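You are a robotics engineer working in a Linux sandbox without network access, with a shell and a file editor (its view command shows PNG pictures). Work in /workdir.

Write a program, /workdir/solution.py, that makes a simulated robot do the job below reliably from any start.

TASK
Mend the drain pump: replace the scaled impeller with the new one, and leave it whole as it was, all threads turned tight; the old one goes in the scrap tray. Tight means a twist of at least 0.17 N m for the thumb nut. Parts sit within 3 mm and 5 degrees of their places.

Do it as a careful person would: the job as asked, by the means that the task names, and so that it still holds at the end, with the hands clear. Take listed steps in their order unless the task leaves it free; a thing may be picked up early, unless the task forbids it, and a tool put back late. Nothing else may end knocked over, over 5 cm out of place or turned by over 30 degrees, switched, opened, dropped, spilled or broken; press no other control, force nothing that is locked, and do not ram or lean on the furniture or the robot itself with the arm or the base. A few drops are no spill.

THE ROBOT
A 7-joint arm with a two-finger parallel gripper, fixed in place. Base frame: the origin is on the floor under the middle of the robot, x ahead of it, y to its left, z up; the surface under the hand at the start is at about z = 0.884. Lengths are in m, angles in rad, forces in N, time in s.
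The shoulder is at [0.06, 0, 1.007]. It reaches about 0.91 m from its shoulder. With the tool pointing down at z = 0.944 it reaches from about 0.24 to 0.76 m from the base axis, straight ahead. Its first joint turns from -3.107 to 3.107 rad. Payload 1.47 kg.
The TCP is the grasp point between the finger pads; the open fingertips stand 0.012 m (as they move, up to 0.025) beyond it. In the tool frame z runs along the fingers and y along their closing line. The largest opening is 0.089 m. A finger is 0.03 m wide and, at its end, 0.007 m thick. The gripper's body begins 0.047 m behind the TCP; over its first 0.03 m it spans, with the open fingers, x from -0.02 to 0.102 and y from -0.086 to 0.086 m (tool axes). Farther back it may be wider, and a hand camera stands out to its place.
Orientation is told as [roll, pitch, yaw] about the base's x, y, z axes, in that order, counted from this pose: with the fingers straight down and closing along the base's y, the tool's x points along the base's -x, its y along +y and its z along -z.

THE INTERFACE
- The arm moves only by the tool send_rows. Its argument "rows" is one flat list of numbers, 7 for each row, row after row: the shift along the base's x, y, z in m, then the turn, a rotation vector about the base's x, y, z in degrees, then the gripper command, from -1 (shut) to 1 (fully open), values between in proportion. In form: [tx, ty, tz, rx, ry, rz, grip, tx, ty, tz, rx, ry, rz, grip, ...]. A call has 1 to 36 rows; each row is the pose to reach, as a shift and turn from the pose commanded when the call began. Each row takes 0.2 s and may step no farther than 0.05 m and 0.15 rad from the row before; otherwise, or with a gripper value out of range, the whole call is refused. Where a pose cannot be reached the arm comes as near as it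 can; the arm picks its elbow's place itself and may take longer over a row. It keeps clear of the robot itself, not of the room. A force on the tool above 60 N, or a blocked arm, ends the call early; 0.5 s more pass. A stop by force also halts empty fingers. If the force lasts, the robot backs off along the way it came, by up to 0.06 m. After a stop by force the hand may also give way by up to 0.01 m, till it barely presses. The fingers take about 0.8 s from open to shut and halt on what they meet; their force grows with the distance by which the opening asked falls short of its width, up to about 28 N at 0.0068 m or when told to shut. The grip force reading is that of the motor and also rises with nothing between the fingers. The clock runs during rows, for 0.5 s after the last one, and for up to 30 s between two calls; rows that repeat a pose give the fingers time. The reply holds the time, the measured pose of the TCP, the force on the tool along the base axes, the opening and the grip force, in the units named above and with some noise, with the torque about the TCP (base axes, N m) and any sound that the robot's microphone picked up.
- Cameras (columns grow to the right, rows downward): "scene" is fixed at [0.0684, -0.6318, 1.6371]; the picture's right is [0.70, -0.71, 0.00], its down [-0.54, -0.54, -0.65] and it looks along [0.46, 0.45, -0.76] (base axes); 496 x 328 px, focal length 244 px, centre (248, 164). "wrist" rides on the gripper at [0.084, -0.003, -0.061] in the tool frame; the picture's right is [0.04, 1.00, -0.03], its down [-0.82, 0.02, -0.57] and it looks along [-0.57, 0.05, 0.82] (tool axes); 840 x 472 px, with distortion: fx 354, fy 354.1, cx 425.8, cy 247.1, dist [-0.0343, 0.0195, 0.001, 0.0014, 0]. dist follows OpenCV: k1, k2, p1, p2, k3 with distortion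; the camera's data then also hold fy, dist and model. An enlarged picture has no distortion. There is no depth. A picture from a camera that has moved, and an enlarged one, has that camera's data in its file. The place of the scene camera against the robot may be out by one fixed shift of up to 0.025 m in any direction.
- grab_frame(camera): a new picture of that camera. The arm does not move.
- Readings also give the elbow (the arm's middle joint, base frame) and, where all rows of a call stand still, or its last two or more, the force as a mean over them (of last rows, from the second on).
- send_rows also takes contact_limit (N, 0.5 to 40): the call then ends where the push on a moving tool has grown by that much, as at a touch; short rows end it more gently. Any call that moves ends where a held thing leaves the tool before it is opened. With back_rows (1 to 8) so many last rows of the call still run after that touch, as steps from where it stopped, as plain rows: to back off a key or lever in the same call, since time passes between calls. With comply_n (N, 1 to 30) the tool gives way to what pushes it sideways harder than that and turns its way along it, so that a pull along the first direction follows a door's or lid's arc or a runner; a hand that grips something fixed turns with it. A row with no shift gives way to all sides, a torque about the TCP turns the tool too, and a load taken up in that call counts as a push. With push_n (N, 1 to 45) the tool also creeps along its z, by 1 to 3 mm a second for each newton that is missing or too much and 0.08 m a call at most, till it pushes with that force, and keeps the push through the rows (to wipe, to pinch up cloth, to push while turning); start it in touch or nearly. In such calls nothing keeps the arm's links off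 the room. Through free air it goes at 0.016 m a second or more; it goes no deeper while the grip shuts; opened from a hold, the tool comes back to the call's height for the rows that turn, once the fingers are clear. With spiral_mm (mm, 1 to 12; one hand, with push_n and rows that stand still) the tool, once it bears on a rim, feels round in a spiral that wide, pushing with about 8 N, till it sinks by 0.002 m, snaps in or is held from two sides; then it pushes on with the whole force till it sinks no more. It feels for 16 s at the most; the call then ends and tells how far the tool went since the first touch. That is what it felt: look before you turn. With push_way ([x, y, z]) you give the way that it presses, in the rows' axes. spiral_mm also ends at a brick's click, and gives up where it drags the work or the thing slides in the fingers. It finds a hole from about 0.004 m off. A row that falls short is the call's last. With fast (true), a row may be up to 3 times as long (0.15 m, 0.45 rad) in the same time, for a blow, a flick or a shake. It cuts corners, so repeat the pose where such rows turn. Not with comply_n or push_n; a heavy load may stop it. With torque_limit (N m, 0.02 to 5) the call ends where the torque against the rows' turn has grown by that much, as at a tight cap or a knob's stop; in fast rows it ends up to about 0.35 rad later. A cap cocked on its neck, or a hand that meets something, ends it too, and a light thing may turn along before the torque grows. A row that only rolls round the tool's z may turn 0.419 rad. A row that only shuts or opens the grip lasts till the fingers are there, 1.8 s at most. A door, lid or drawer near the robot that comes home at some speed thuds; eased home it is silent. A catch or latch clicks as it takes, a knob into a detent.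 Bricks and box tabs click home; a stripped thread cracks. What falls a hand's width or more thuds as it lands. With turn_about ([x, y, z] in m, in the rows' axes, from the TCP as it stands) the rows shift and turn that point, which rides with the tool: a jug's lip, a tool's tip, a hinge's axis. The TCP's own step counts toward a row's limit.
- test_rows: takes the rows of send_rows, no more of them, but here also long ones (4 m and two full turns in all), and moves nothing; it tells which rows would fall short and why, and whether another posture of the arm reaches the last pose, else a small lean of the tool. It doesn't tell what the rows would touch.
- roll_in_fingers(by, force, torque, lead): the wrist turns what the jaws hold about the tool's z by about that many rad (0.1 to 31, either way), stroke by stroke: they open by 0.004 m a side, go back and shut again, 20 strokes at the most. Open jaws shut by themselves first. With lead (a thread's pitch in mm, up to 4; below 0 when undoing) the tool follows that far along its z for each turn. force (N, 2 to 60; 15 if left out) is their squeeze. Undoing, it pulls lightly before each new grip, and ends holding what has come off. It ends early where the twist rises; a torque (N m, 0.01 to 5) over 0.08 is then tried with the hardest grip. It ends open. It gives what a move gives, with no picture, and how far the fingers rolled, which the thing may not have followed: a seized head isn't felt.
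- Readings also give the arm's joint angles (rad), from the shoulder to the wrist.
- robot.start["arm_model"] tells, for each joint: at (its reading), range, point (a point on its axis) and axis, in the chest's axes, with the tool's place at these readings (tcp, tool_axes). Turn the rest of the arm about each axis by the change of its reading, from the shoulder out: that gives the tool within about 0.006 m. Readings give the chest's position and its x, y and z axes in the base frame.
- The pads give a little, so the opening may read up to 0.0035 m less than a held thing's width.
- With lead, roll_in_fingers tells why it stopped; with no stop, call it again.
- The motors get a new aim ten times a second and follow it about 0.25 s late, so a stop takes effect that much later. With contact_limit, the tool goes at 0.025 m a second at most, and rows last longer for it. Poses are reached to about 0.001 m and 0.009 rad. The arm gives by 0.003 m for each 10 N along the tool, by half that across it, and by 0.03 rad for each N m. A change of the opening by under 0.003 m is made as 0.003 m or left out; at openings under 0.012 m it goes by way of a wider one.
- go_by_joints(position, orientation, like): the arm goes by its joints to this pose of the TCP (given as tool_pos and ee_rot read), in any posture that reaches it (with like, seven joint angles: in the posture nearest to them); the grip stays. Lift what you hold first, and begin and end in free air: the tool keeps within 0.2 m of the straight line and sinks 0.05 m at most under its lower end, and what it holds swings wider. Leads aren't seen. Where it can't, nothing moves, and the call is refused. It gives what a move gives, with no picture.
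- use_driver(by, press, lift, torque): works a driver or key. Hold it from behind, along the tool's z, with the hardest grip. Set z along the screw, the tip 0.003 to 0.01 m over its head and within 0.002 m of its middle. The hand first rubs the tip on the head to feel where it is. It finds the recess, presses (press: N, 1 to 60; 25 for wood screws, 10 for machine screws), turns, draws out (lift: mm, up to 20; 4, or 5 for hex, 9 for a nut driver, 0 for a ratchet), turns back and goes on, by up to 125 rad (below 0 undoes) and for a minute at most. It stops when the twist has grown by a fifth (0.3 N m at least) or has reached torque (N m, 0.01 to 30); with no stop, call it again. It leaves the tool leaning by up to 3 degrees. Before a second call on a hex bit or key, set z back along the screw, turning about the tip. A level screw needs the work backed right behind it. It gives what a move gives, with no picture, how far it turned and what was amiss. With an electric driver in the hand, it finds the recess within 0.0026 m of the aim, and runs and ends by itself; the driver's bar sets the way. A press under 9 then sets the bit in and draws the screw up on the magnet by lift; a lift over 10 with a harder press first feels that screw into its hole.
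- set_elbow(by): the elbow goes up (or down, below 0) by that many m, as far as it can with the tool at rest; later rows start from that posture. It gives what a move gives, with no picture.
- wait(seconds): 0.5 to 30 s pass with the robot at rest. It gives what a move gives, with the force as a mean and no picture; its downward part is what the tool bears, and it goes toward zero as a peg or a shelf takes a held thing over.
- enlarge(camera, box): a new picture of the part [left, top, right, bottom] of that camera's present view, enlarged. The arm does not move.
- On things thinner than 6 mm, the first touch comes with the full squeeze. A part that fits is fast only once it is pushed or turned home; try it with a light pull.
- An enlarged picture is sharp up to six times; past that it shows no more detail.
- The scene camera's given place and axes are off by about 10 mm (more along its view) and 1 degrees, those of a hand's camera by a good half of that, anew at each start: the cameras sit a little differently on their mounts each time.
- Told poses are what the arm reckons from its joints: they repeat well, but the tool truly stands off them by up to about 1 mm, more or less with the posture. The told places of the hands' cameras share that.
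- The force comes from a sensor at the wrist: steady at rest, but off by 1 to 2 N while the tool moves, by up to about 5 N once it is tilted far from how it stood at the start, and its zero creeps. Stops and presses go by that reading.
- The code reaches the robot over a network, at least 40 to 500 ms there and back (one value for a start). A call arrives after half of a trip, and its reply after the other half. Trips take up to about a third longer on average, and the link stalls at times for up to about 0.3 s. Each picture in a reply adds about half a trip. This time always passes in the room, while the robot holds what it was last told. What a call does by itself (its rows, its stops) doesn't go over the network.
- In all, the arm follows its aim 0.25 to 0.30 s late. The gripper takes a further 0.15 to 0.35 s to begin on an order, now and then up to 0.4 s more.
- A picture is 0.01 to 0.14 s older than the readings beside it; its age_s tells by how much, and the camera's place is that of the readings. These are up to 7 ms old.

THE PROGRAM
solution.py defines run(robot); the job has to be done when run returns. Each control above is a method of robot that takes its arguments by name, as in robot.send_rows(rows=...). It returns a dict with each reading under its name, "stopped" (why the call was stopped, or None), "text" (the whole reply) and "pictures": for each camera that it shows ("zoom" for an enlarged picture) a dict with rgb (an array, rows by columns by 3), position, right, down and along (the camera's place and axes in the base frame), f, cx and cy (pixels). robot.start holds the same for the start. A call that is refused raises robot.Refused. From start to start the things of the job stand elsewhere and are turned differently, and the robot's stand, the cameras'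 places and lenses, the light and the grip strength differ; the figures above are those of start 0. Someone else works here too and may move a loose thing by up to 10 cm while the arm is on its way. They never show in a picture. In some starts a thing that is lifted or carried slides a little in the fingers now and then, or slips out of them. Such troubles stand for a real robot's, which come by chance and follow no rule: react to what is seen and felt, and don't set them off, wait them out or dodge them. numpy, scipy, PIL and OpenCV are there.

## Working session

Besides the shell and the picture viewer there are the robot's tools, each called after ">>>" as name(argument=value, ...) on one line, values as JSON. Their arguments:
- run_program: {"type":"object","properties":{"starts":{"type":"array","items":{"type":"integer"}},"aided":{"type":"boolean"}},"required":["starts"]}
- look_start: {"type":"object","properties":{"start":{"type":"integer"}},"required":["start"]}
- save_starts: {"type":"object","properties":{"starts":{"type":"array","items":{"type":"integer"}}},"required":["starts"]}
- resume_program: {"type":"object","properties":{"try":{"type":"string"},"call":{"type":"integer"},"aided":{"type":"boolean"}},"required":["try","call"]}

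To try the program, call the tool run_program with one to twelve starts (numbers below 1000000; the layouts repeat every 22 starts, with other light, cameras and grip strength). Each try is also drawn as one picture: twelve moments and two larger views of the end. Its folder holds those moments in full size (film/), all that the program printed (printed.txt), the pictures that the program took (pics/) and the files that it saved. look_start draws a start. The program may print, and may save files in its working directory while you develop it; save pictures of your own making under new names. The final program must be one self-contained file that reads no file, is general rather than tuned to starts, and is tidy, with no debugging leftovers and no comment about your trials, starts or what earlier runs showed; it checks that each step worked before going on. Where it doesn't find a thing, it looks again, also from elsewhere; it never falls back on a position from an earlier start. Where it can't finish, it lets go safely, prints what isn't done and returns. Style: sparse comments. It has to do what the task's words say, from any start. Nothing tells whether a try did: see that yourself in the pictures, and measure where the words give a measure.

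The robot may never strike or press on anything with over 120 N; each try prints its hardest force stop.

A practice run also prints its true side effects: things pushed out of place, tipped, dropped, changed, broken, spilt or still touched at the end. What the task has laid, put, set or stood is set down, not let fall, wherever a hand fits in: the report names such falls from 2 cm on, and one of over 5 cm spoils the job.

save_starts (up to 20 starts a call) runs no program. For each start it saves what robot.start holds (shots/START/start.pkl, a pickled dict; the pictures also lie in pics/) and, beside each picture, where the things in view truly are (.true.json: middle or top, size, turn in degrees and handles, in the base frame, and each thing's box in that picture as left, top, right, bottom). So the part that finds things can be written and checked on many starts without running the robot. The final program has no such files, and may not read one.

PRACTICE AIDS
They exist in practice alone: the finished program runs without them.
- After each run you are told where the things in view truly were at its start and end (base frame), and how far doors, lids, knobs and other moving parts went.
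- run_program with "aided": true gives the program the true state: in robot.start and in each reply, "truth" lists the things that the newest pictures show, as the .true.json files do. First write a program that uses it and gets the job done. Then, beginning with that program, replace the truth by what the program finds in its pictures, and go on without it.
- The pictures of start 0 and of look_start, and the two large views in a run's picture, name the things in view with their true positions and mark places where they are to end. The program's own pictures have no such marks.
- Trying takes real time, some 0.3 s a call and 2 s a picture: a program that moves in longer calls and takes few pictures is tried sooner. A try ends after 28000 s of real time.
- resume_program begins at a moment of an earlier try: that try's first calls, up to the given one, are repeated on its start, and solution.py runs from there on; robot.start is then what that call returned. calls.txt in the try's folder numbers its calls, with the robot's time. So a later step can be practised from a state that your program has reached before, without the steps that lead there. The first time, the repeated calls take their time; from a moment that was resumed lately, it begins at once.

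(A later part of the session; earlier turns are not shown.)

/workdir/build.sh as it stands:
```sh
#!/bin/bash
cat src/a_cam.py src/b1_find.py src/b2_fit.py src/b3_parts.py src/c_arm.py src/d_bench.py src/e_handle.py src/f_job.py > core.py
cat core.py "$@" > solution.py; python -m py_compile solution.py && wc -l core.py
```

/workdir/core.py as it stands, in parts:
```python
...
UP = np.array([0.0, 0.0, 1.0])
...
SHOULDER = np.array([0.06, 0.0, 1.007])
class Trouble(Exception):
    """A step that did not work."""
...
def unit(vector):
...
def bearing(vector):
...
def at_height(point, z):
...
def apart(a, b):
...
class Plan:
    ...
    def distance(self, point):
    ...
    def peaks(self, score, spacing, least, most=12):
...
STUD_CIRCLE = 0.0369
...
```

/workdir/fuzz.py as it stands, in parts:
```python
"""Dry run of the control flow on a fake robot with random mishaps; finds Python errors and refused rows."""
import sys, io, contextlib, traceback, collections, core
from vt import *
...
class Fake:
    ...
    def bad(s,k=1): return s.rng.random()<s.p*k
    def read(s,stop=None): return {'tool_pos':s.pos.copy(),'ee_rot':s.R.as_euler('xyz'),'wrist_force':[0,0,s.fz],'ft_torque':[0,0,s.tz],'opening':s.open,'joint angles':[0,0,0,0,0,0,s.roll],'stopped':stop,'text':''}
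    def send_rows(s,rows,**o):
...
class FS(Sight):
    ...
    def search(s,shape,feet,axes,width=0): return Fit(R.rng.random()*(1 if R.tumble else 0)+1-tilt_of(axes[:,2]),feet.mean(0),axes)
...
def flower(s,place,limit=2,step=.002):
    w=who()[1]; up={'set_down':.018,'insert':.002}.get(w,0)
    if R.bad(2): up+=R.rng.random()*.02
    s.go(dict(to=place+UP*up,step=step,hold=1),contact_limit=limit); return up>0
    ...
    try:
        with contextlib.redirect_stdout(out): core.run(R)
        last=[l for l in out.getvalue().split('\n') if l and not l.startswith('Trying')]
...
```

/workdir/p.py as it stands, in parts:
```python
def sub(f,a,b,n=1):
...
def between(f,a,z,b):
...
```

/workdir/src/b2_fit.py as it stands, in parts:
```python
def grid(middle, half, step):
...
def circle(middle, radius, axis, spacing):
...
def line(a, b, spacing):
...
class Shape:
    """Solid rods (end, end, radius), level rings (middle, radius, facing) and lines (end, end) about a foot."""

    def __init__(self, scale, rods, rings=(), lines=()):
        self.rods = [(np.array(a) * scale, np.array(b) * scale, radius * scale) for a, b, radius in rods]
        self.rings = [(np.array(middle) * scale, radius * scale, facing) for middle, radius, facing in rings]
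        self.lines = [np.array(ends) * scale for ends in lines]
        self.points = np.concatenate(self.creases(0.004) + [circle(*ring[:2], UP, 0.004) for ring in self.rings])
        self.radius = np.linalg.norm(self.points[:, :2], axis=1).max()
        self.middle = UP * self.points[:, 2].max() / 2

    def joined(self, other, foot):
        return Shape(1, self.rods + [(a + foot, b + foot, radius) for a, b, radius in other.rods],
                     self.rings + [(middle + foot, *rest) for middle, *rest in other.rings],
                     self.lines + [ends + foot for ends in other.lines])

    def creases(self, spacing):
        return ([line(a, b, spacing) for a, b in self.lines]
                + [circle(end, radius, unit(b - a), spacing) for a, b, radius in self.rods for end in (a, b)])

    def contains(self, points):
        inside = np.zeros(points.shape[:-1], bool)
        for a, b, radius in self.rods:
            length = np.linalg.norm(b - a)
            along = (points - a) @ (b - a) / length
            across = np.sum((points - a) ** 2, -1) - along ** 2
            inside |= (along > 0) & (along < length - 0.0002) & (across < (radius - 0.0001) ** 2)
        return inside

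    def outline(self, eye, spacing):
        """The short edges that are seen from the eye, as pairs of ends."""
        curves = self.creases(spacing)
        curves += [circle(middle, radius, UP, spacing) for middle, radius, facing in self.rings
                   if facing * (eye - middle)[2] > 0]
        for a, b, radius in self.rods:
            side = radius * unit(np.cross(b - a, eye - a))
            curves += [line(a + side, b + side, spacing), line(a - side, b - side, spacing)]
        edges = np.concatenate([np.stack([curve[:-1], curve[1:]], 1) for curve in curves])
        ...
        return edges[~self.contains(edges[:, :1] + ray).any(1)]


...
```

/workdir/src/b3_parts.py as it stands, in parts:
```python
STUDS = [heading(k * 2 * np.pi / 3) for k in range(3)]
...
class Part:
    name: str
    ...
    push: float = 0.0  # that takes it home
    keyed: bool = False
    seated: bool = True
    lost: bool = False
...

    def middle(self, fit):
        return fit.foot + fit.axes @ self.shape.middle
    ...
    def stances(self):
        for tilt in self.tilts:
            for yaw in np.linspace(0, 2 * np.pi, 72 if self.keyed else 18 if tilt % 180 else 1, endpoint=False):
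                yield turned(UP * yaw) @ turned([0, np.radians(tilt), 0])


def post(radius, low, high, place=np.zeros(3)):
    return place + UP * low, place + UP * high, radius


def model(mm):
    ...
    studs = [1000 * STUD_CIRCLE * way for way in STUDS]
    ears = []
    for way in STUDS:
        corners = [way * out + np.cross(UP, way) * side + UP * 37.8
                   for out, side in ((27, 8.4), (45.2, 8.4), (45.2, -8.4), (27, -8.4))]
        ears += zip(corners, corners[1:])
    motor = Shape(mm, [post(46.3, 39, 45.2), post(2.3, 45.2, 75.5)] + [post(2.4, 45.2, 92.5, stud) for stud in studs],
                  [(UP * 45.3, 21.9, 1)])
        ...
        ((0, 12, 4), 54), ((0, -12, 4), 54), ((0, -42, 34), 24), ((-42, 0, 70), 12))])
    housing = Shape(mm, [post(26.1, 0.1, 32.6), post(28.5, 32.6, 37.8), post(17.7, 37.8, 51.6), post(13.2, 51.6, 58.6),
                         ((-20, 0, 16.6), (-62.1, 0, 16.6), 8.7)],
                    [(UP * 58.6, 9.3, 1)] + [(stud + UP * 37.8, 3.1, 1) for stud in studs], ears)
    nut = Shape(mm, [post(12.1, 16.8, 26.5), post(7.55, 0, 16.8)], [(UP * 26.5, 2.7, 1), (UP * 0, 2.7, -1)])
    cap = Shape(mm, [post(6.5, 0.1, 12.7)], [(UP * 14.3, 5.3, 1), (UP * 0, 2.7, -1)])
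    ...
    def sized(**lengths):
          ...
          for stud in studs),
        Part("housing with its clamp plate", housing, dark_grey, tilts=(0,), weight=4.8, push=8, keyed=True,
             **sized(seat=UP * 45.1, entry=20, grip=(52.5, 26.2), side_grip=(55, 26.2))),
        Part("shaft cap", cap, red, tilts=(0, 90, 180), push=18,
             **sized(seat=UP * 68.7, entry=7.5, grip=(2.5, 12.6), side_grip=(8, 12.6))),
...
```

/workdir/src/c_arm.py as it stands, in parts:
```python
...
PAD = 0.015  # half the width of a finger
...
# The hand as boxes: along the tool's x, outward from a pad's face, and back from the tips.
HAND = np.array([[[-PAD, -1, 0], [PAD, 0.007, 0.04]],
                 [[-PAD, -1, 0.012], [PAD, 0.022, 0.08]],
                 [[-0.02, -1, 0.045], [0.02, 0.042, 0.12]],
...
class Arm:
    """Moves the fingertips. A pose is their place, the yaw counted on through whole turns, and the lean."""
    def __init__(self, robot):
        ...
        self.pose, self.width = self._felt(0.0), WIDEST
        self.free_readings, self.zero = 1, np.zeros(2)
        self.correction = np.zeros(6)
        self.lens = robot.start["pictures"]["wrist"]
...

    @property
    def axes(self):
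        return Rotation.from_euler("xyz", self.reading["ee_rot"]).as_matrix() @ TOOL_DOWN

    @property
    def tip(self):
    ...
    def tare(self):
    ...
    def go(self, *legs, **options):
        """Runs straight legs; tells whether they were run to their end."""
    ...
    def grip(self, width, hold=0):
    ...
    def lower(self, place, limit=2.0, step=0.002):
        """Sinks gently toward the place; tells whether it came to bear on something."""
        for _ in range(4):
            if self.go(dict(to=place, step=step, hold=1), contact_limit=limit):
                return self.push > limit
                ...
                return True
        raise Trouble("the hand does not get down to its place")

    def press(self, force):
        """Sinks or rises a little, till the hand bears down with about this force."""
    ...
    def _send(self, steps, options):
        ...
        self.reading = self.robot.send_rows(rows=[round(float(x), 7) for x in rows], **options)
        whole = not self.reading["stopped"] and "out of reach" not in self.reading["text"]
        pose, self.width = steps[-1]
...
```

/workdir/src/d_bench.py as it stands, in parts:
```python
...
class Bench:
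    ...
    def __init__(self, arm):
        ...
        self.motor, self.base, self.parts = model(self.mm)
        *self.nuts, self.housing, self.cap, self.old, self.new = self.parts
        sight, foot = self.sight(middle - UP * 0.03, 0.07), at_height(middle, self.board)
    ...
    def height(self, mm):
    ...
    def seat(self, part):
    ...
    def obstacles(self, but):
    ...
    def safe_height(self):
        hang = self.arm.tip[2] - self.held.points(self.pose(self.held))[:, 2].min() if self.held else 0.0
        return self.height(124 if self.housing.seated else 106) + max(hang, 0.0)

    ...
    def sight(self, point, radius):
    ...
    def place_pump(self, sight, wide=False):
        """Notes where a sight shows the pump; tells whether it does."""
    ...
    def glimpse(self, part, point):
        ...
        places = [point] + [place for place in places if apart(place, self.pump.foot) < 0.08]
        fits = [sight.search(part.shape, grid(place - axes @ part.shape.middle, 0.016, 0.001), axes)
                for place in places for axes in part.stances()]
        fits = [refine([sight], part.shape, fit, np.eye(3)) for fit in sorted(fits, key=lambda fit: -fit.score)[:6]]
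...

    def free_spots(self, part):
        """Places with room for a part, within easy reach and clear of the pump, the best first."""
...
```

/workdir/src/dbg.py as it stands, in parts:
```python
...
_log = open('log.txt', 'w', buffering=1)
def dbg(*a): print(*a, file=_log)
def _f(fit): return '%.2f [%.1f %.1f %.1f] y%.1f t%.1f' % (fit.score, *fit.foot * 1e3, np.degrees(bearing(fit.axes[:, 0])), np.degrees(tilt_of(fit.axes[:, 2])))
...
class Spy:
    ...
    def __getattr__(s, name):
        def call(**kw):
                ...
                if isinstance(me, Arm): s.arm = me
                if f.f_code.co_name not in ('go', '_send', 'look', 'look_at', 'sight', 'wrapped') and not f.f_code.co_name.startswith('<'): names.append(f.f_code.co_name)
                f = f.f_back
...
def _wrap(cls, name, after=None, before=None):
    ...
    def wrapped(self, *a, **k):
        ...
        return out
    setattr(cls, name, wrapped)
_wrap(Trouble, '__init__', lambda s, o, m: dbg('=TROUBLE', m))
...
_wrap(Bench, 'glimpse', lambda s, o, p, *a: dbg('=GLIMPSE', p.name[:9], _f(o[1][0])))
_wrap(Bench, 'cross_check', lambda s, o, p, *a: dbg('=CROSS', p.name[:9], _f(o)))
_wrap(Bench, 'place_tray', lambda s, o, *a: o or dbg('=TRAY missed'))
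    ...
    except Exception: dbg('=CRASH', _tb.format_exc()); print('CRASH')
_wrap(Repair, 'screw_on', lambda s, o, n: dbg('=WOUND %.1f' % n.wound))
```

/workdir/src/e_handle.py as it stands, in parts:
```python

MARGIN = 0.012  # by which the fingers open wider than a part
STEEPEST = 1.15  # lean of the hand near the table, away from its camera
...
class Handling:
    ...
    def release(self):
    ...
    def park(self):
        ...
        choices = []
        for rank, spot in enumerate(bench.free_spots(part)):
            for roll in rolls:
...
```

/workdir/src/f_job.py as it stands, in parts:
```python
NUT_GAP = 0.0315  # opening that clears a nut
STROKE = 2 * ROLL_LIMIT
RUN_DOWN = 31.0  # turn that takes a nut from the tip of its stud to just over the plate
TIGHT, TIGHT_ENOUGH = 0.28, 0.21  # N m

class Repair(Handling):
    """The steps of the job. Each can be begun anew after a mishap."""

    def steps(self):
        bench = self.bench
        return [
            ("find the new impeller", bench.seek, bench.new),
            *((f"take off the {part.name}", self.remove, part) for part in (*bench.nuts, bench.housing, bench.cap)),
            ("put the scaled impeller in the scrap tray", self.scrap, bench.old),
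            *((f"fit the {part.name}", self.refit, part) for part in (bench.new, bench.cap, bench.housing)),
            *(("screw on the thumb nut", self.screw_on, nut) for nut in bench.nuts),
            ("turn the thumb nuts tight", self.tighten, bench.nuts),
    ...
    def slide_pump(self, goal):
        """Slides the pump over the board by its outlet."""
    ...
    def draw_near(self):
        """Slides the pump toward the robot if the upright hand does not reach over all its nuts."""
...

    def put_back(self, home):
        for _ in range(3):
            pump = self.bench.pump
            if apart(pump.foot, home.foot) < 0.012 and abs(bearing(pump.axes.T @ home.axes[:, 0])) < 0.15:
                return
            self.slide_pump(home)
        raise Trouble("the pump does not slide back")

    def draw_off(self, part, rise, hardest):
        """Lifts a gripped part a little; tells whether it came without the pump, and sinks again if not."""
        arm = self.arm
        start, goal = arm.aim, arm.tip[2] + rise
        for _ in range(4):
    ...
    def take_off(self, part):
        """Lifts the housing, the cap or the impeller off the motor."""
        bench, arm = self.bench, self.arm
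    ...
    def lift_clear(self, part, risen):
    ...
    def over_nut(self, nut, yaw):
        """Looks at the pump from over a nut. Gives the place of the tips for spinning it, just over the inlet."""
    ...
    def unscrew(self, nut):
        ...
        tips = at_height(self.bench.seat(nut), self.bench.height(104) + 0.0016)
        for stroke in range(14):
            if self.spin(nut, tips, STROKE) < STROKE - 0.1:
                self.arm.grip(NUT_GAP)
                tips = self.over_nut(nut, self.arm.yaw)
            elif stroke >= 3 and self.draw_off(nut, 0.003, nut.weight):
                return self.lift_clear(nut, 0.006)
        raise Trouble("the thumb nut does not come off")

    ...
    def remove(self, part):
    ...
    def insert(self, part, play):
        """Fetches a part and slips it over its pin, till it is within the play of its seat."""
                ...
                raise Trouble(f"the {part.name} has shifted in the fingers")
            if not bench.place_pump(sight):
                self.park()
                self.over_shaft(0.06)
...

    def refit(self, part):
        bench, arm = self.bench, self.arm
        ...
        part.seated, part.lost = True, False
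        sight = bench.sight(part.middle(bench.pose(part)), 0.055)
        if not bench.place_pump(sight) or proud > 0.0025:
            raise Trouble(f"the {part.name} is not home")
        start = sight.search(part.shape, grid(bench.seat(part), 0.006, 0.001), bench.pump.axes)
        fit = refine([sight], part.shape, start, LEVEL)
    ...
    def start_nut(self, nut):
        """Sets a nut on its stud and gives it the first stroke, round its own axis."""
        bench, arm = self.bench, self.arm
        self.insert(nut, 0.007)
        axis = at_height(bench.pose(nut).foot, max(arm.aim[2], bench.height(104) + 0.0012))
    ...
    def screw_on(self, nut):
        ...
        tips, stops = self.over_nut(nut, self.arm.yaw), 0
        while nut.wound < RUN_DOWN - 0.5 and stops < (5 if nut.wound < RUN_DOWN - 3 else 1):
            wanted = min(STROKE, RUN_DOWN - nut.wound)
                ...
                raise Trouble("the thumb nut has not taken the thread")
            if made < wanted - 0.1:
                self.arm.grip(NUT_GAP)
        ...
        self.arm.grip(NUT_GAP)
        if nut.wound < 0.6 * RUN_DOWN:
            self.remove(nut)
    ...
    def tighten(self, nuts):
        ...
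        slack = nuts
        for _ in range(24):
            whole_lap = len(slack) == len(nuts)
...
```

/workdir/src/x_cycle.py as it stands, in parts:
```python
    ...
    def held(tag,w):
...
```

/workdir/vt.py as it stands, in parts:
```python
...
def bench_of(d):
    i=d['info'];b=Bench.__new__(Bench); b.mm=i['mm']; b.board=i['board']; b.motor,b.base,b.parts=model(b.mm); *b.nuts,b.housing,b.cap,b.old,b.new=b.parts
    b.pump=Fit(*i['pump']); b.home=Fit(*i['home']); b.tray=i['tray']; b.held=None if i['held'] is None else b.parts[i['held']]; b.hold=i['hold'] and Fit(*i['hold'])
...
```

View /workdir/view/a.png

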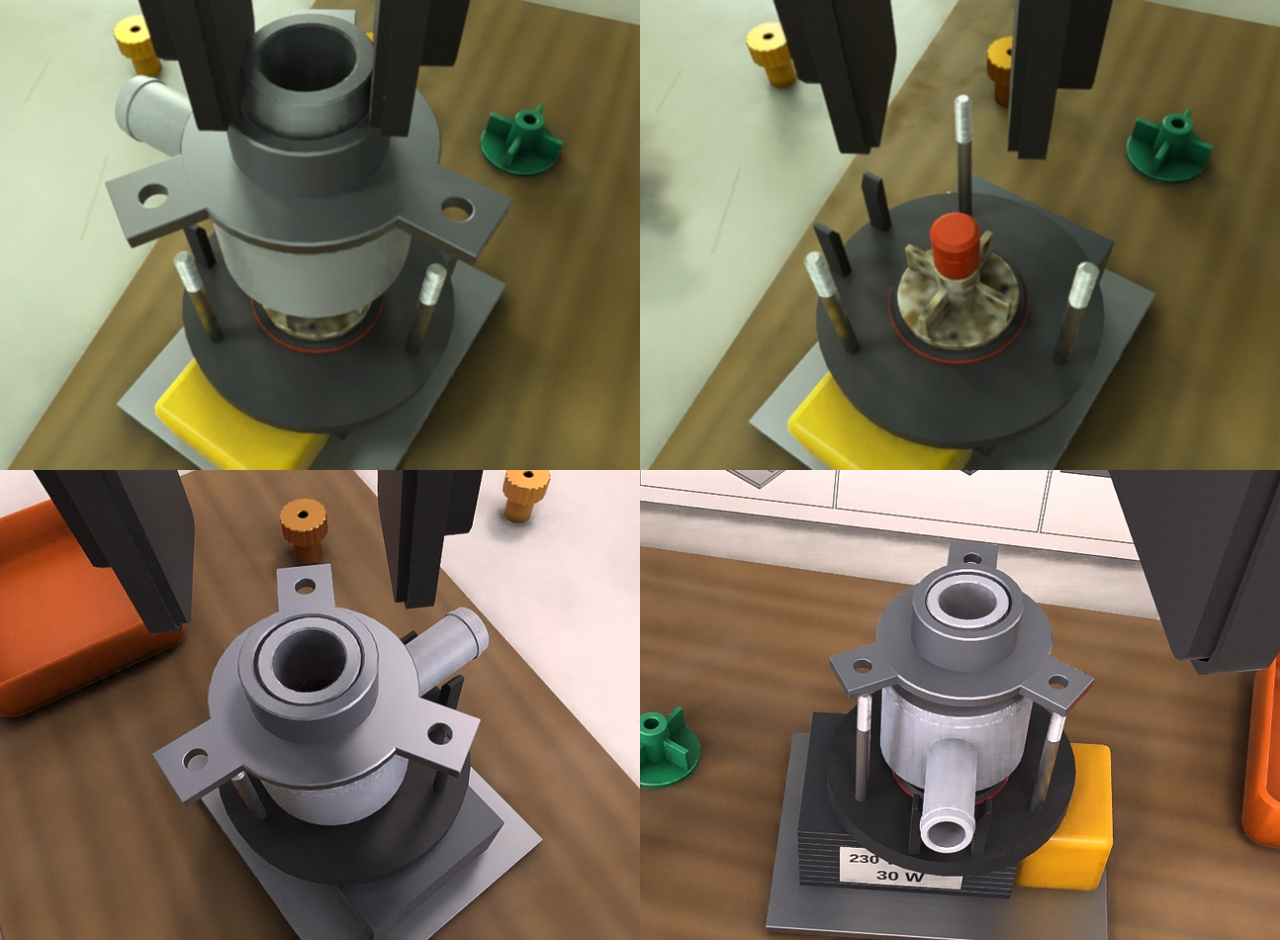

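```bash
cd /workdir && cp -r src src_015 && cat > p1.py <<'E'
from p import *
# shapes: lines get a facing
sub('b2_fit.py','''    """Solid rods (end, end, radius), level rings (middle, radius, facing) and lines (end, end) about a foot."""''',
'''    """Solid rods (end, end, radius) about a foot, with rings and lines on faces that look up (1) or down (-1)."""''')
sub('b2_fit.py','self.lines = [np.array(ends) * scale for ends in lines]','self.lines = [(np.array(a) * scale, np.array(b) * scale, facing) for a, b, facing in lines]')
sub('b2_fit.py','''np.concatenate(self.creases(0.004) + [circle(*ring[:2], UP, 0.004) for ring in self.rings])''','''np.concatenate(self.creases(0.004))''')
sub('b2_fit.py','[ends + foot for ends in other.lines]','[(a + foot, b + foot, facing) for a, b, facing in other.lines]')
between('b2_fit.py','    def creases','    def contains','''    def creases(self, spacing, eye=None):
        def shown(point, facing):
            return eye is None or facing * (eye - point)[2] > 0

        return ([line(a, b, spacing) for a, b, facing in self.lines if shown(a, facing)]
                + [circle(middle, radius, UP, spacing) for middle, radius, facing in self.rings if shown(middle, facing)]
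                + [circle(end, radius, unit(b - a), spacing) for a, b, radius in self.rods for end in (a, b)])

''')
between('b2_fit.py','        curves = self.creases(spacing)','        for a, b, radius in self.rods:\n            side','''        curves = self.creases(spacing, eye)
''')
sub('b3_parts.py','''    keyed: bool = False
''','''    period: int = 0  # turn after which a keyed part looks the same again, in degrees
''')
sub('b3_parts.py','''    def middle(self, fit):''','''    @property
    def keyed(self):
        return self.period > 0

    def middle(self, fit):''')
between('b3_parts.py','        for tilt in self.tilts:','\n\ndef post','''        for tilt in self.tilts:
            yaws = range(0, 360, 8 if self.keyed else 20) if tilt % 180 else range(0, self.period or 1, 5)
            # On its side the housing rolls till the outlet touches the ground.
            spins = (-106, 106) if self.keyed and tilt % 180 else (0,)
            for yaw, spin in itertools.product(yaws, spins):
                yield Rotation.from_euler("ZYZ", [yaw, tilt, spin], degrees=True).as_matrix()
''')
between('b3_parts.py','    for way in STUDS:\n        corners','    motor = Shape','''    for way, (z, facing) in itertools.product(STUDS, ((3.6, 1), (0, -1))):
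        corners = [way * out + np.cross(UP, way) * side + UP * z
                   for out, side in ((27, 8.4), (45.2, 8.4), (45.2, -8.4), (27, -8.4))]
        ears += [(a, b, facing) for a, b in zip(corners, corners[1:])]
        holes.append((1000 * STUD_CIRCLE * way + UP * z, 3.1, facing))
''')
sub('b3_parts.py','    ears = []\n','    ears, holes = [], []\n')
between('b3_parts.py','    housing = Shape','    nut = Shape','''    plate = Shape(mm, [post(28.5, 0.1, 3.6), post(17.7, 3.6, 17.4)],
                  [(UP * 17.4, 14.2, 1), (UP * 0, 14.2, -1), *holes], ears)
    housing = Shape(mm, [post(26.1, 0.1, 34.2), post(13.2, 34.2, 58.6), ((-20, 0, 16.6), (-62.1, 0, 16.6), 8.7)],
                    [(UP * 58.6, 9.3, 1), (UP * 0, 22, -1)])
''')
between('b3_parts.py','        Part("housing with','        Part("shaft cap"','''        Part("clamp plate", plate, dark_grey, tilts=(0, 180), weight=2.8, push=8, period=120,
             **sized(seat=UP * 79.3, entry=25, grip=(7, 35.2), side_grip=(7, 35.2))),
        Part("pump housing", housing, dark_grey, tilts=(0, 90), weight=3.2, push=8, period=360,
             **sized(seat=UP * 45.1, entry=20, grip=(44, 26.2), side_grip=(57, 26.2))),
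''')
sub('b3_parts.py','push=18','push=8')
sub('c_arm.py','''HAND = np.array([[[-PAD, -1, 0], [PAD, 0.007, 0.04]],
                 [[-PAD, -1, 0.012],''','''HAND = np.array([[[-PAD, -0.005, 0], [PAD, 0.007, 0.04]],
                 [[-PAD, -0.005, 0.012],''')
between('c_arm.py','        for _ in range(4):\n            if self.go(dict(to=place, step=step','        raise Trouble("the hand does not get down','''        for stops in range(8):
            if self.go(dict(to=place, step=step, hold=1), contact_limit=limit + 0.5 * stops):
                return self.push > limit
            place = at_height(self.aim, place[2])
            self.go(dict(to=self.aim - UP * 0.001, hold=2))
            if self.push > 0.8:
                return True
''')
sub('c_arm.py','''        self.free_readings, self.zero = 1, np.zeros(2)
''','''        self.free_readings, self.zero, self.heard = 1, np.zeros(2), ""
''')
sub('c_arm.py','''        whole = not self.reading["stopped"]''','''        self.heard += self.reading["text"].partition("heard:")[2]
        whole = not self.reading["stopped"]''')
sub('d_bench.py','*self.nuts, self.housing,','*self.nuts, self.plate, self.housing,')
sub('d_bench.py','self.height(124 if self.housing.seated else 106) + max(hang, 0.0)','self.obstacles(self.held)[:, 2].max() + 0.014 + max(hang, 0.0)')
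between('d_bench.py','    def free_spots',None,'''    def free_spots(self, part, kept=()):
        """Places with room for a part, within easy reach and clear of the pump, the best first."""
        plan, radius = self.plan, part.shape.radius
        room = self.room if self.tray is None else np.minimum(self.room, plan.distance(self.tray.mean(0)) - 0.08)
        for other in self.parts:
            if other not in (part, self.held) and not other.seated and not other.lost:
                room = np.minimum(room, plan.distance(other.fit.foot) - other.shape.radius)
        away, out = plan.distance(self.pump.foot), plan.distance(SHOULDER)
        allowed = (room > radius / 2 + 0.012) & (away > 0.15) & (away < 0.3) & (out > 0.29) & (out < 0.62)
        for spot, size in kept:
            room = np.minimum(room, plan.distance(spot) - size)
        score = (1 + np.minimum(room - radius, 0.04) - 0.05 * away
                 - 0.3 * np.maximum(out - min(0.58, apart(self.pump.foot, SHOULDER)), 0))
        spots = plan.peaks(score * allowed, 0.03, 0.5, 6)
        return [point for merit, point in spots if merit > spots[0][0] - 0.015]

    def parking(self, part):
        """Free spots for a part that leave room for the large parts still to come off."""
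        kept = []
        for large in (self.housing, self.plate):
            if large.seated and self.old.seated:
                kept += [(spot, large.shape.radius) for spot in self.free_spots(large, kept)[:1]]
        return self.free_spots(part, kept)
''')
sub('e_handle.py','enumerate(bench.free_spots(part))','enumerate(bench.parking(part))')
sub('e_handle.py','MARGIN = 0.012','MARGIN = 0.01')
sub('d_bench.py','''        fits = [sight.search(part.shape, grid(place - axes @ part.shape.middle, 0.016, 0.001), axes)
''','''        step = 0.0018 if part.keyed else 0.001
        fits = [sight.search(part.shape, grid(place - axes @ part.shape.middle, 16.1 * step, step), axes, 0.7 * step)
''')
f='f_job.py'
between(f,'RUN_DOWN =','TIGHT, T','PITCH = 0.0007 / (2 * np.pi)  # rise of a nut for each radian\n')
sub(f,'''    def steps(self):
''','''    free_turn = 0.0  # of a nut from the tip of its stud to short of the plate, as learnt in undoing them

    def steps(self):
''')
sub(f,'''self.remove, part) for part in (*bench.nuts, bench.housing, bench.cap)),''','''self.remove, part)
              for part in (*bench.nuts, bench.plate, bench.housing, bench.cap)),''')
sub(f,'''self.refit, part) for part in (bench.new, bench.cap, bench.housing)),''','''self.refit, part)
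              for part in (bench.new, bench.cap, bench.housing, bench.plate)),''')
between(f,'    def put_back','    def draw_off','''    def put_back(self, home):
        def within(distance, angle):
            pump = self.bench.pump
            return apart(pump.foot, home.foot) < distance and abs(bearing(pump.axes.T @ home.axes[:, 0])) < angle

        for _ in range(3):
            if not within(0.002, 0.035):
                self.slide_pump(home)
        if not within(0.02, 0.2):
            raise Trouble("the pump does not slide back")

''')
sub(f,'"""Lifts the housing, the cap or the impeller off the motor."""','"""Lifts a part off the middle of the pump."""')
sub(f,'''        for stroke in range(14):
            if self.spin(nut, tips, STROKE) < STROKE - 0.1:
                self.arm.grip(NUT_GAP)
                tips = self.over_nut(nut, self.arm.yaw)
            elif stroke >= 3 and self.draw_off(nut, 0.003, nut.weight):
                return self.lift_clear(nut, 0.006)
''','''        undone = 0.0
        for stroke in range(18):
            made = self.spin(nut, tips, STROKE)
            undone += made
            if made < STROKE - 0.1:
                self.arm.grip(NUT_GAP)
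                tips = self.over_nut(nut, self.arm.yaw)
            elif stroke >= 2:
                if self.draw_off(nut, 0.003, nut.weight):
                    return self.lift_clear(nut, 0.003 + PITCH * max(undone, self.free_turn))
                self.free_turn = max(self.free_turn, undone - 0.8)
''')
between(f,'    def refit','        sight = bench.sight(part.middle(bench.pose(part)), 0.055)','''    def snap_home(self, cap):
        """Presses on the cap with shut fingers, ever harder, till it is heard or felt to snap in."""
        arm, top = self.arm, self.bench.seat(cap) + 2 * cap.shape.middle
        arm.grip(0.003)
        arm.go(dict(to=top + UP * 0.01, hold=2))
        arm.tare()
        if not arm.lower(top - UP * 0.004):
            raise Trouble("the shaft cap is not on its shaft")
        heights = []
        for force in (10, 17, 24, 31, 38, 44, 49):
            arm.press(force)
            heights.append(arm.tip[2])
            snapped = "snap" in arm.heard or (heights[0] - heights[-1] > 0.0012 and heights[-1] < top[2] + 0.0004)
            if snapped:
                break
        arm.press(0)
        arm.go(dict(to=top + UP * 0.01), dict(to=top + UP * 0.025, width=0.04, hold=2))
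        if not snapped:
            raise Trouble("the shaft cap does not snap in")

    def refit(self, part):
        bench, arm = self.bench, self.arm
        if part.seated:
            self.remove(part)
        arm.heard = ""
        self.insert(part, 0.0055)
        arm.press(part.push)
        arm.go(dict(hold=3))
        proud = bench.pose(part).foot[2] - bench.seat(part)[2]
        self.release()
        part.seated, part.lost = True, False
        if part is bench.cap:
            self.snap_home(part)
        elif proud > 0.002:
            raise Trouble(f"the {part.name} is not home")
''')
sub(f,'''        if not bench.place_pump(sight) or proud > 0.0025:
            raise Trouble(f"the {part.name} is not home")
''','''        bench.place_pump(sight)
''')
sub(f,'self.insert(nut, 0.007)','self.insert(nut, max(0.003 + PITCH * self.free_turn, 0.0062))')
between(f,'        while nut.wound < RUN_DOWN','            if made < wanted','''        while nut.wound < self.free_turn - 0.5 and stops < (5 if nut.wound < self.free_turn - 3 else 1):
            wanted = min(STROKE, self.free_turn - nut.wound)
            made = self.spin(nut, tips, -wanted)
            nut.wound += made
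            if 2.5 * STROKE < nut.wound < 3.6 * STROKE and self.draw_off(nut, 0.003, nut.weight):
                self.lift_clear(nut, 0.003 + PITCH * self.free_turn)
                raise Trouble("the thumb nut has not taken the thread")
''')
sub(f,'0.6 * RUN_DOWN','0.6 * self.free_turn')
sub(f,'for _ in range(24):','for _ in range(36):')
sub('dbg.py',"""_wrap(Repair, 'screw_on'""","""_wrap(Repair, 'snap_home', lambda s, o, c: dbg('=SNAP', repr(s.arm.heard[:40]), 'top %.1f' % (1e3 * (s.bench.seat(c) + 2 * c.shape.middle)[2])))
_wrap(Repair, 'screw_on'""")
sub('dbg.py',"    setattr(cls, name, wrapped)","    wrapped.__name__ = name; setattr(cls, name, wrapped)")
sub('dbg.py',"_wrap(Bench, 'cross_check', lambda s, o, p, *a: dbg('=CROSS', p.name[:9], _f(o)))","""def _true(b, p, fit):
    T = [t for t in b.arm.robot.truth or [] if t['name'] == p.name]
    if not T: return 'no truth'
    t = min(T, key=lambda t: np.linalg.norm(t['centre'] - p.middle(fit)))
    return 'true d[%d %d %d] t%d' % (*np.round((t['centre'] - p.middle(fit)) * 1e3), t['tilt'])
_wrap(Bench, 'cross_check', lambda s, o, p, *a: dbg('=CROSS', p.name[:9], _f(o), 'at [%d %d %d]' % tuple(1e3 * s.pump.axes.T @ (p.middle(o) - s.pump.foot)), _true(s, p, o)))""")
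E
python p1.py && sed -i 's/\*b.nuts,b.housing,/*b.nuts,b.plate,b.housing,/; s/    for p,(s,l,f) in zip(b.parts,i\[.parts.\])/    P=i["parts"]; P=P if len(P)==8 else P[:4]+P[3:]\n    for p,(s,l,f) in zip(b.parts,P)/' vt.py && cat > src/x_drop.py <<'E'

_T = dict(left=None, rng=None)
_attempt, _send0, _steps = Repair.attempt, Arm._send, Repair.steps
def _attempt1(self, step, thing):
    rng = _T['rng'] = _T['rng'] or np.random.default_rng(int(self.bench.board * 1e7) + SEED)
    _T.update(rep=self, left=None)
    if isinstance(thing, Part) and step.__name__ != 'seek' and rng.random() < CHANCE:
        _T['left'] = rng.uniform(0.008, 0.03) if rng.random() < 0.35 else rng.uniform(0.03, 0.3)
    return _attempt(self, step, thing)
def _send1(self, steps, options):
    rep = _T.get('rep')
    if _T['left'] is not None and rep.bench.held and 'contact_limit' not in options and 'torque_limit' not in options:
        here = self.aim
        for k, (pose, width) in enumerate(steps):
            _T['left'] -= np.linalg.norm(pose[:3] - here); here = pose[:3]
            if _T['left'] < 0 and k < 26:
                _T['left'] = None; b = rep.bench
                dbg('=DROP', b.held.name, 'at [%d %d %d]' % tuple(1e3 * b.pump.axes.T @ (here - b.pump.foot)))
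                steps = (steps + [steps[-1]] * 9)[:k + 9]
                _send0(self, [(p, rep.gripped + 0.008 if k <= i < k + 3 else w) for i, (p, w) in enumerate(steps)], options)
                return False
    return _send0(self, steps, options)
def _screw(self, nut):
    self.draw_near()
    if not nut.seated: self.start_nut(nut)
Repair.attempt, Arm._send = _attempt1, _send1
SEED, CHANCE, SHORT = 1, 0.45, True
if SHORT: Repair.screw_on, Repair.steps = _screw, lambda self: _steps(self)[:-2]
print = lambda *a: dbg('=PRINT', str(a[0])[:90]) if not a[0].startswith('Trying') else None
E
sed -i 's/^def dbg(\*a): print(\*a, file=_log)/def dbg(*a, _p=print): _p(*a, file=_log)/' src/dbg.py
sed -i "s/'go', '_send', 'look'/'go', '_send', '_send1', 'look'/" src/dbg.py
./build.sh src/dbg.py src/x_drop.py; sed -i "s/up={'set_down':.018,'insert':.002}/up={'set_down':.018,'insert':.002,'snap_home':.004}/; s/'stopped':stop,'text':''/'stopped':stop,'text':'heard: snap'*('snap_home' in who())/" fuzz.py; python fuzz.py 24; sed 's/import sys, io, contextlib, traceback, collections, core/import sys, io, contextlib, traceback, collections, solution as core; sys.modules["core"]=core; P=print/; s/^D=/print=P; D=/; s/core.run(R)/core._run(R); P("done")/; s/^    def bad/    truth=None\n    def bad/' fuzz.py > fuzz2.py; python fuzz2.py 4; grep -c DROP log.txt; grep PRINT log.txt
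```

```text
1604 core.py
354 calls The pump is mended.

(0, 'The pump is mended.') 6
(0.01, 'The pump is mended.') 6
(0.03, 'The pump is mended.') 6
(0.06, 'The pump is mended.') 6
[('go spin screw_on attempt', 4), ('spin screw_on attempt run', 4), ('go travel insert start_nut', 2), ('go line_up insert start_nut', 2), ('go flower insert start_nut', 2)]
302 calls done

(0, 'done') 1
(0.01, 'done') 1
(0.03, 'done') 1
(0.06, 'done') 1
[('go pick fetch', 5), ('go travel pick', 3), ('go flower close_on', 3), ('grip close_on pick fetch', 2), ('go travel insert', 2)]
24
=PRINT The pump is mended.
=PRINT The pump is mended.
=PRINT The pump is mended.
=PRINT The pump is mended.
```

>>> run_program(starts=[51,52,53,55,56,57,59,60], aided=true)

```text
start 51: the program ran to its end; ended at 24 s after 13 calls; force stops 0; side effects: none; picture: runs/016_start51/film.png
truly, at the start (base frame, m): new impeller middle [0.635, -0.128, 0.89], turned 12.0 degrees; pump housing middle [0.567, -0.229, 0.955], turned -117.0 degrees; clamp plate middle [0.59, -0.24, 0.968], turned -117.0 degrees; thumb nut middle [0.616, -0.253, 0.976], turned -117.0 degrees; thumb nut middle [0.581, -0.2, 0.977], turned -33.0 degrees; thumb nut middle [0.552, -0.257, 0.976], turned -117.0 degrees; pump scrap top [0.616, -0.431, 0.885], turned -105.0 degrees; rechargeable battery middle [0.62, 0.168, 0.883], turned -87.0 degrees; rechargeable battery middle [0.618, 0.2, 0.883], turned -87.0 degrees; battery tray middle [0.617, 0.216, 0.88], turned -87.0 degrees; rechargeable battery middle [0.616, 0.232, 0.883], turned -87.0 degrees; rechargeable battery middle [0.614, 0.264, 0.883], turned -87.0 degrees; pump motor middle [0.583, -0.237, 0.927], turned -117.0 degrees
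truly, at the end (base frame, m): new impeller middle [0.635, -0.128, 0.89], turned 12.0 degrees; pump housing middle [0.567, -0.229, 0.955], turned -117.0 degrees; clamp plate middle [0.59, -0.24, 0.968], turned -117.0 degrees; thumb nut middle [0.616, -0.253, 0.976], turned -117.0 degrees; thumb nut middle [0.581, -0.2, 0.977], turned -33.0 degrees; thumb nut middle [0.552, -0.257, 0.976], turned -117.0 degrees; pump scrap top [0.616, -0.431, 0.885], turned -105.0 degrees

start 52: the program ran to its end; ended at 1057 s after 487 calls; force stops 0; side effects: pump housing on the floor; picture: runs/016_start52/film.png
truly, at the start (base frame, m): new impeller middle [0.633, -0.088, 0.898], turned -40.0 degrees; pump housing middle [0.546, -0.21, 0.964], turned -128.0 degrees; clamp plate middle [0.567, -0.226, 0.977], turned -128.0 degrees; thumb nut middle [0.59, -0.244, 0.987], turned 57.0 degrees; thumb nut middle [0.566, -0.184, 0.986], turned -69.0 degrees; thumb nut middle [0.526, -0.235, 0.986], turned -128.0 degrees; pump scrap top [0.472, -0.416, 0.893], turned 51.0 degrees; pump motor middle [0.561, -0.221, 0.936], turned -128.0 degrees; pump parts board middle [0.549, -0.239, 0.885], turned -127.0 degrees
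truly, at the end (base frame, m): new impeller middle [0.633, -0.088, 0.898], turned -40.0 degrees; clamp plate middle [0.49, 0.044, 0.889], turned -84.0 degrees; shaft cap middle [0.561, -0.221, 0.965], turned -128.0 degrees; thumb nut middle [0.427, -0.289, 0.902], turned -10.0 degrees; thumb nut middle [0.352, -0.19, 0.894], turned 163.0 degrees; thumb nut middle [0.309, -0.245, 0.894], turned -20.0 degrees; scaled impeller middle [0.562, -0.221, 0.948], turned -127.0 degrees; pump scrap top [0.472, -0.416, 0.893], turned 51.0 degrees; pump motor middle [0.561, -0.221, 0.936], turned -128.0 degrees; pump parts board middle [0.55, -0.239, 0.885], turned -127.0 degrees; scrap tray middle [0.472, -0.416, 0.901], turned 51.0 degrees
truly, parts that move: lantern switch turns from 0 (shut) to 60 (open) degrees: -0 at the start, -0 to -0 on the way, -0 at the end; lantern battery lid turns from 0 (shut) to 85 (open) degrees: -0 at the start, -0 to -0 on the way, -0 at the end; peg drawer slides from 0 (shut) to 400 (open) mm: 0 at the start, 0 to 0 on the way, 0 at the end

start 53: the program ran to its end; ended at 756 s after 450 calls; force stops 0; side effects: none; picture: runs/016_start53/film.png
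truly, at the start (base frame, m): new impeller middle [0.669, 0.063, 0.907], turned -98.0 degrees; pump housing middle [0.648, -0.056, 0.975], turned -102.0 degrees; clamp plate middle [0.674, -0.062, 0.989], turned -102.0 degrees; thumb nut middle [0.704, -0.068, 0.998], turned -94.0 degrees; thumb nut middle [0.654, -0.023, 0.999], turned 64.0 degrees; thumb nut middle [0.641, -0.089, 0.998], turned -102.0 degrees; pump scrap top [0.708, -0.273, 0.901], turned -1.0 degrees
truly, at the end (base frame, m): new impeller middle [0.669, 0.064, 0.907], turned -98.0 degrees; pump housing middle [0.391, 0.044, 0.919], turned -83.0 degrees; clamp plate middle [0.58, -0.197, 0.906], turned 130.0 degrees; shaft cap middle [0.631, -0.046, 0.951], turned 178.0 degrees; thumb nut middle [0.59, 0.074, 0.91], turned -68.0 degrees; thumb nut middle [0.576, -0.265, 0.91], turned -162.0 degrees; thumb nut middle [0.457, -0.236, 0.902], turned -159.0 degrees; scaled impeller middle [0.658, -0.06, 0.958], turned -101.0 degrees; pump scrap top [0.708, -0.273, 0.901], turned -1.0 degrees; pump motor middle [0.658, -0.06, 0.946], turned -101.0 degrees; pump parts board middle [0.656, -0.076, 0.892], turned -91.0 degrees
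truly, parts that move: peg drawer slides from 0 (shut) to 400 (open) mm: 60.9 at the start, 60.9 to 60.9 on the way, 60.9 at the end; lantern battery lid turns from 0 (shut) to 85 (open) degrees: -0 at the start, -0 to -0 on the way, -0 at the end; lantern switch turns from 0 (shut) to 60 (open) degrees: -0 at the start, -0 to -0 on the way, -0 at the end; battery drawer slides from 0 (shut) to 400 (open) mm: 28.2 at the start, 28.2 to 28.2 on the way, 28.2 at the end

start 55: the program ran to its end; ended at 332 s after 171 calls; force stops 10, the hardest at 109 N; side effects: pump motor was pushed out of place; pump housing is still touched; pump nut1 is still touched; picture: runs/016_start55/film.png
truly, at the start (base frame, m): new impeller middle [0.536, -0.157, 0.89], turned -101.0 degrees; pump housing middle [0.636, -0.167, 0.955], turned -80.0 degrees; clamp plate middle [0.661, -0.162, 0.969], turned -80.0 degrees; thumb nut middle [0.69, -0.157, 0.978], turned -33.0 degrees; thumb nut middle [0.63, -0.135, 0.977], turned -80.0 degrees; thumb nut middle [0.642, -0.198, 0.977], turned -80.0 degrees; pump scrap top [0.671, -0.344, 0.885], turned 6.0 degrees; pump motor middle [0.654, -0.163, 0.928], turned -80.0 degrees; pump parts board middle [0.643, -0.152, 0.877], turned -95.0 degrees
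truly, at the end (base frame, m): new impeller middle [0.536, -0.157, 0.89], turned -101.0 degrees; pump housing middle [0.431, -0.229, 0.949], turned -106.0 degrees; clamp plate middle [0.456, -0.237, 0.964], turned -107.0 degrees; thumb nut middle [0.566, -0.282, 0.894], turned -33.0 degrees; thumb nut middle [0.451, -0.234, 0.995], turned 138.0 degrees; thumb nut middle [0.421, -0.261, 0.97], turned -106.0 degrees; pump scrap top [0.671, -0.344, 0.885], turned 6.0 degrees; pump motor middle [0.45, -0.235, 0.922], turned -107.0 degrees; pump parts board middle [0.644, -0.152, 0.877], turned -95.0 degrees; scrap tray middle [0.671, -0.344, 0.893], turned 6.0 degrees; peg drawer middle [0.52, -0.061, 0.721], slid to 0.0423 (shut 0.0, open 0.4); dosing cup middle [0.805, -0.357, 0.905], turned -95.0 degrees; face flannel middle [0.584, -0.611, 0.875], its own corners [[0.498, -0.496, 0.875], [0.469, -0.691, 0.875], [0.665, -0.721, 0.875], [0.694, -0.526, 0.875]], 100% lying open
truly, parts that move: peg drawer slides from 0 (shut) to 400 (open) mm: 42.3 at the start, 42.3 to 42.3 on the way, 42.3 at the end; lantern battery lid turns from 0 (shut) to 85 (open) degrees: -0 at the start, -0 to -0 on the way, -0 at the end

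start 56: the program ran to its end; ended at 2246 s after 1250 calls; force stops 0; side effects: none; picture: runs/016_start56/film.png
truly, at the start (base frame, m): new impeller middle [0.653, -0.315, 0.899], turned 32.0 degrees; pump housing middle [0.515, -0.389, 0.964], turned -140.0 degrees; clamp plate middle [0.532, -0.408, 0.977], turned -140.0 degrees; thumb nut middle [0.551, -0.43, 0.985], turned -140.0 degrees; thumb nut middle [0.539, -0.368, 0.986], turned -148.0 degrees; thumb nut middle [0.491, -0.409, 0.986], turned -178.0 degrees; pump scrap top [0.436, -0.55, 0.894], turned 45.0 degrees; pump motor middle [0.527, -0.402, 0.936], turned -140.0 degrees; pump parts board middle [0.53, -0.382, 0.885], turned -135.0 degrees; scrap tray middle [0.436, -0.55, 0.902], turned 45.0 degrees
truly, at the end (base frame, m): new impeller middle [0.505, -0.401, 0.948], turned 157.0 degrees; pump housing middle [0.498, -0.392, 0.973], turned -157.0 degrees; clamp plate middle [0.497, -0.412, 0.981], turned 88.0 degrees; thumb nut middle [0.553, -0.254, 0.903], turned 95.0 degrees; thumb nut middle [0.613, -0.21, 0.901], turned 10.0 degrees; thumb nut middle [0.31, -0.327, 0.891], turned -53.0 degrees; scaled impeller middle [0.434, -0.545, 0.903], turned 132.0 degrees; pump scrap top [0.436, -0.55, 0.894], turned 45.0 degrees; pump motor middle [0.505, -0.4, 0.936], turned -137.0 degrees; pump parts board middle [0.53, -0.382, 0.885], turned -135.0 degrees; scrap tray middle [0.436, -0.55, 0.902], turned 45.0 degrees
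truly, parts that move: peg drawer slides from 0 (shut) to 400 (open) mm: 34.2 at the start, 34.2 to 34.2 on the way, 34.2 at the end; lantern battery lid turns from 0 (shut) to 85 (open) degrees: -0 at the start, -0 to -0 on the way, -0 at the end; lantern switch turns from 0 (shut) to 60 (open) degrees: -0 at the start, -0 to -0 on the way, -0 at the end; battery drawer slides from 0 (shut) to 400 (open) mm: 75.3 at the start, 75.3 to 75.3 on the way, 75.3 at the end

start 57: the program ran to its end; ended at 1169 s after 624 calls; force stops 0; side effects: none; picture: runs/016_start57/film.png
truly, at the start (base frame, m): new impeller middle [0.451, -0.28, 0.894], turned 90.0 degrees; pump housing middle [0.439, -0.429, 0.961], turned -131.0 degrees; clamp plate middle [0.459, -0.446, 0.974], turned -131.0 degrees; thumb nut middle [0.482, -0.466, 0.983], turned 97.0 degrees; thumb nut middle [0.461, -0.404, 0.984], turned -5.0 degrees; thumb nut middle [0.418, -0.454, 0.983], turned -131.0 degrees; pump scrap top [0.342, -0.602, 0.888], turned -136.0 degrees; rechargeable battery middle [0.704, -0.164, 0.886], turned -132.0 degrees; rechargeable battery middle [0.725, -0.14, 0.886], turned -132.0 degrees
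truly, at the end (base frame, m): new impeller middle [0.451, -0.28, 0.894], turned 90.0 degrees; pump housing middle [0.439, -0.429, 0.961], turned -131.0 degrees; clamp plate middle [0.459, -0.446, 0.974], turned -131.0 degrees; thumb nut middle [0.237, -0.367, 0.889], turned -3.0 degrees; thumb nut middle [0.459, -0.412, 0.988], turned -7.0 degrees; thumb nut middle [0.418, -0.454, 0.983], turned -131.0 degrees; pump scrap top [0.342, -0.602, 0.888], turned -136.0 degrees; pump motor middle [0.453, -0.441, 0.932], turned -131.0 degrees; pump parts board middle [0.457, -0.417, 0.88], turned -135.0 degrees
truly, parts that move: lantern battery lid turns from 0 (shut) to 85 (open) degrees: -0 at the start, -0 to -0 on the way, -0 at the end

start 59: the program ran to its end; ended at 1075 s after 571 calls; force stops 0; side effects: none; picture: runs/016_start59/film.png
truly, at the start (base frame, m): new impeller middle [0.601, -0.054, 0.898], turned -35.0 degrees; pump housing middle [0.66, -0.134, 0.963], turned -116.0 degrees; clamp plate middle [0.684, -0.146, 0.976], turned -116.0 degrees; thumb nut middle [0.71, -0.158, 0.985], turned 168.0 degrees; thumb nut middle [0.674, -0.106, 0.986], turned -66.0 degrees; thumb nut middle [0.646, -0.163, 0.985], turned -15.0 degrees; pump scrap top [0.603, -0.317, 0.892], turned 57.0 degrees
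truly, at the end (base frame, m): pump housing middle [0.64, -0.129, 0.963], turned -113.0 degrees; clamp plate middle [0.664, -0.14, 0.976], turned -114.0 degrees; thumb nut middle [0.69, -0.152, 0.989], turned 120.0 degrees; thumb nut middle [0.653, -0.1, 0.989], turned -47.0 degrees; thumb nut middle [0.627, -0.158, 0.989], turned 179.0 degrees; scaled impeller middle [0.602, -0.313, 0.902], turned 157.0 degrees; pump scrap top [0.604, -0.317, 0.892], turned 57.0 degrees; pump motor middle [0.657, -0.137, 0.935], turned -114.0 degrees; pump parts board middle [0.664, -0.135, 0.884], turned -120.0 degrees; scrap tray middle [0.604, -0.317, 0.901], turned 57.0 degrees
truly, parts that move: lantern battery lid turns from 0 (shut) to 85 (open) degrees: -0 at the start, -0 to -0 on the way, -0 at the end; lantern switch turns from 0 (shut) to 60 (open) degrees: -0 at the start, -0 to -0 on the way, -0 at the end

start 60: the program ran to its end; ended at 209 s after 121 calls; force stops 0; side effects: none; picture: runs/016_start60/film.png
truly, at the start (base frame, m): new impeller middle [0.613, -0.17, 0.895], turned 137.0 degrees; pump housing middle [0.525, -0.312, 0.962], turned -111.0 degrees; clamp plate middle [0.55, -0.321, 0.975], turned -111.0 degrees; thumb nut middle [0.578, -0.332, 0.984], turned -111.0 degrees; thumb nut middle [0.536, -0.281, 0.984], turned 103.0 degrees; thumb nut middle [0.513, -0.342, 0.984], turned -111.0 degrees; pump scrap top [0.469, -0.519, 0.889], turned -127.0 degrees; pump motor middle [0.542, -0.318, 0.933], turned -111.0 degrees; pump parts board middle [0.539, -0.328, 0.881], turned -127.0 degrees; scrap tray middle [0.469, -0.519, 0.897], turned -127.0 degrees
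truly, at the end (base frame, m): new impeller middle [0.613, -0.17, 0.895], turned 137.0 degrees; pump housing middle [0.525, -0.312, 0.962], turned -111.0 degrees; clamp plate middle [0.55, -0.321, 0.975], turned -111.0 degrees; shaft cap middle [0.542, -0.319, 0.963], turned -111.0 degrees; thumb nut middle [0.1, -0.375, 0.888], turned -103.0 degrees; thumb nut middle [0.537, -0.281, 0.984], turned 103.0 degrees; thumb nut middle [0.513, -0.342, 0.984], turned -111.0 degrees; pump scrap top [0.469, -0.519, 0.889], turned -127.0 degrees; pump motor middle [0.542, -0.319, 0.933], turned -111.0 degrees; pump parts board middle [0.54, -0.328, 0.881], turned -127.0 degrees; scrap tray middle [0.469, -0.519, 0.897], turned -127.0 degrees; dosing cup middle [0.569, -0.587, 0.909], turned -127.0 degrees; pump leaflet middle [0.823, -0.423, 1.009], turned -129.0 degrees
truly, parts that move: lantern battery lid turns from 0 (shut) to 85 (open) degrees: -0 at the start, -0 to -0 on the way, -0 at the end; lantern switch turns from 0 (shut) to 60 (open) degrees: -0 at the start, -0 to -0 on the way, -0 at the end
```

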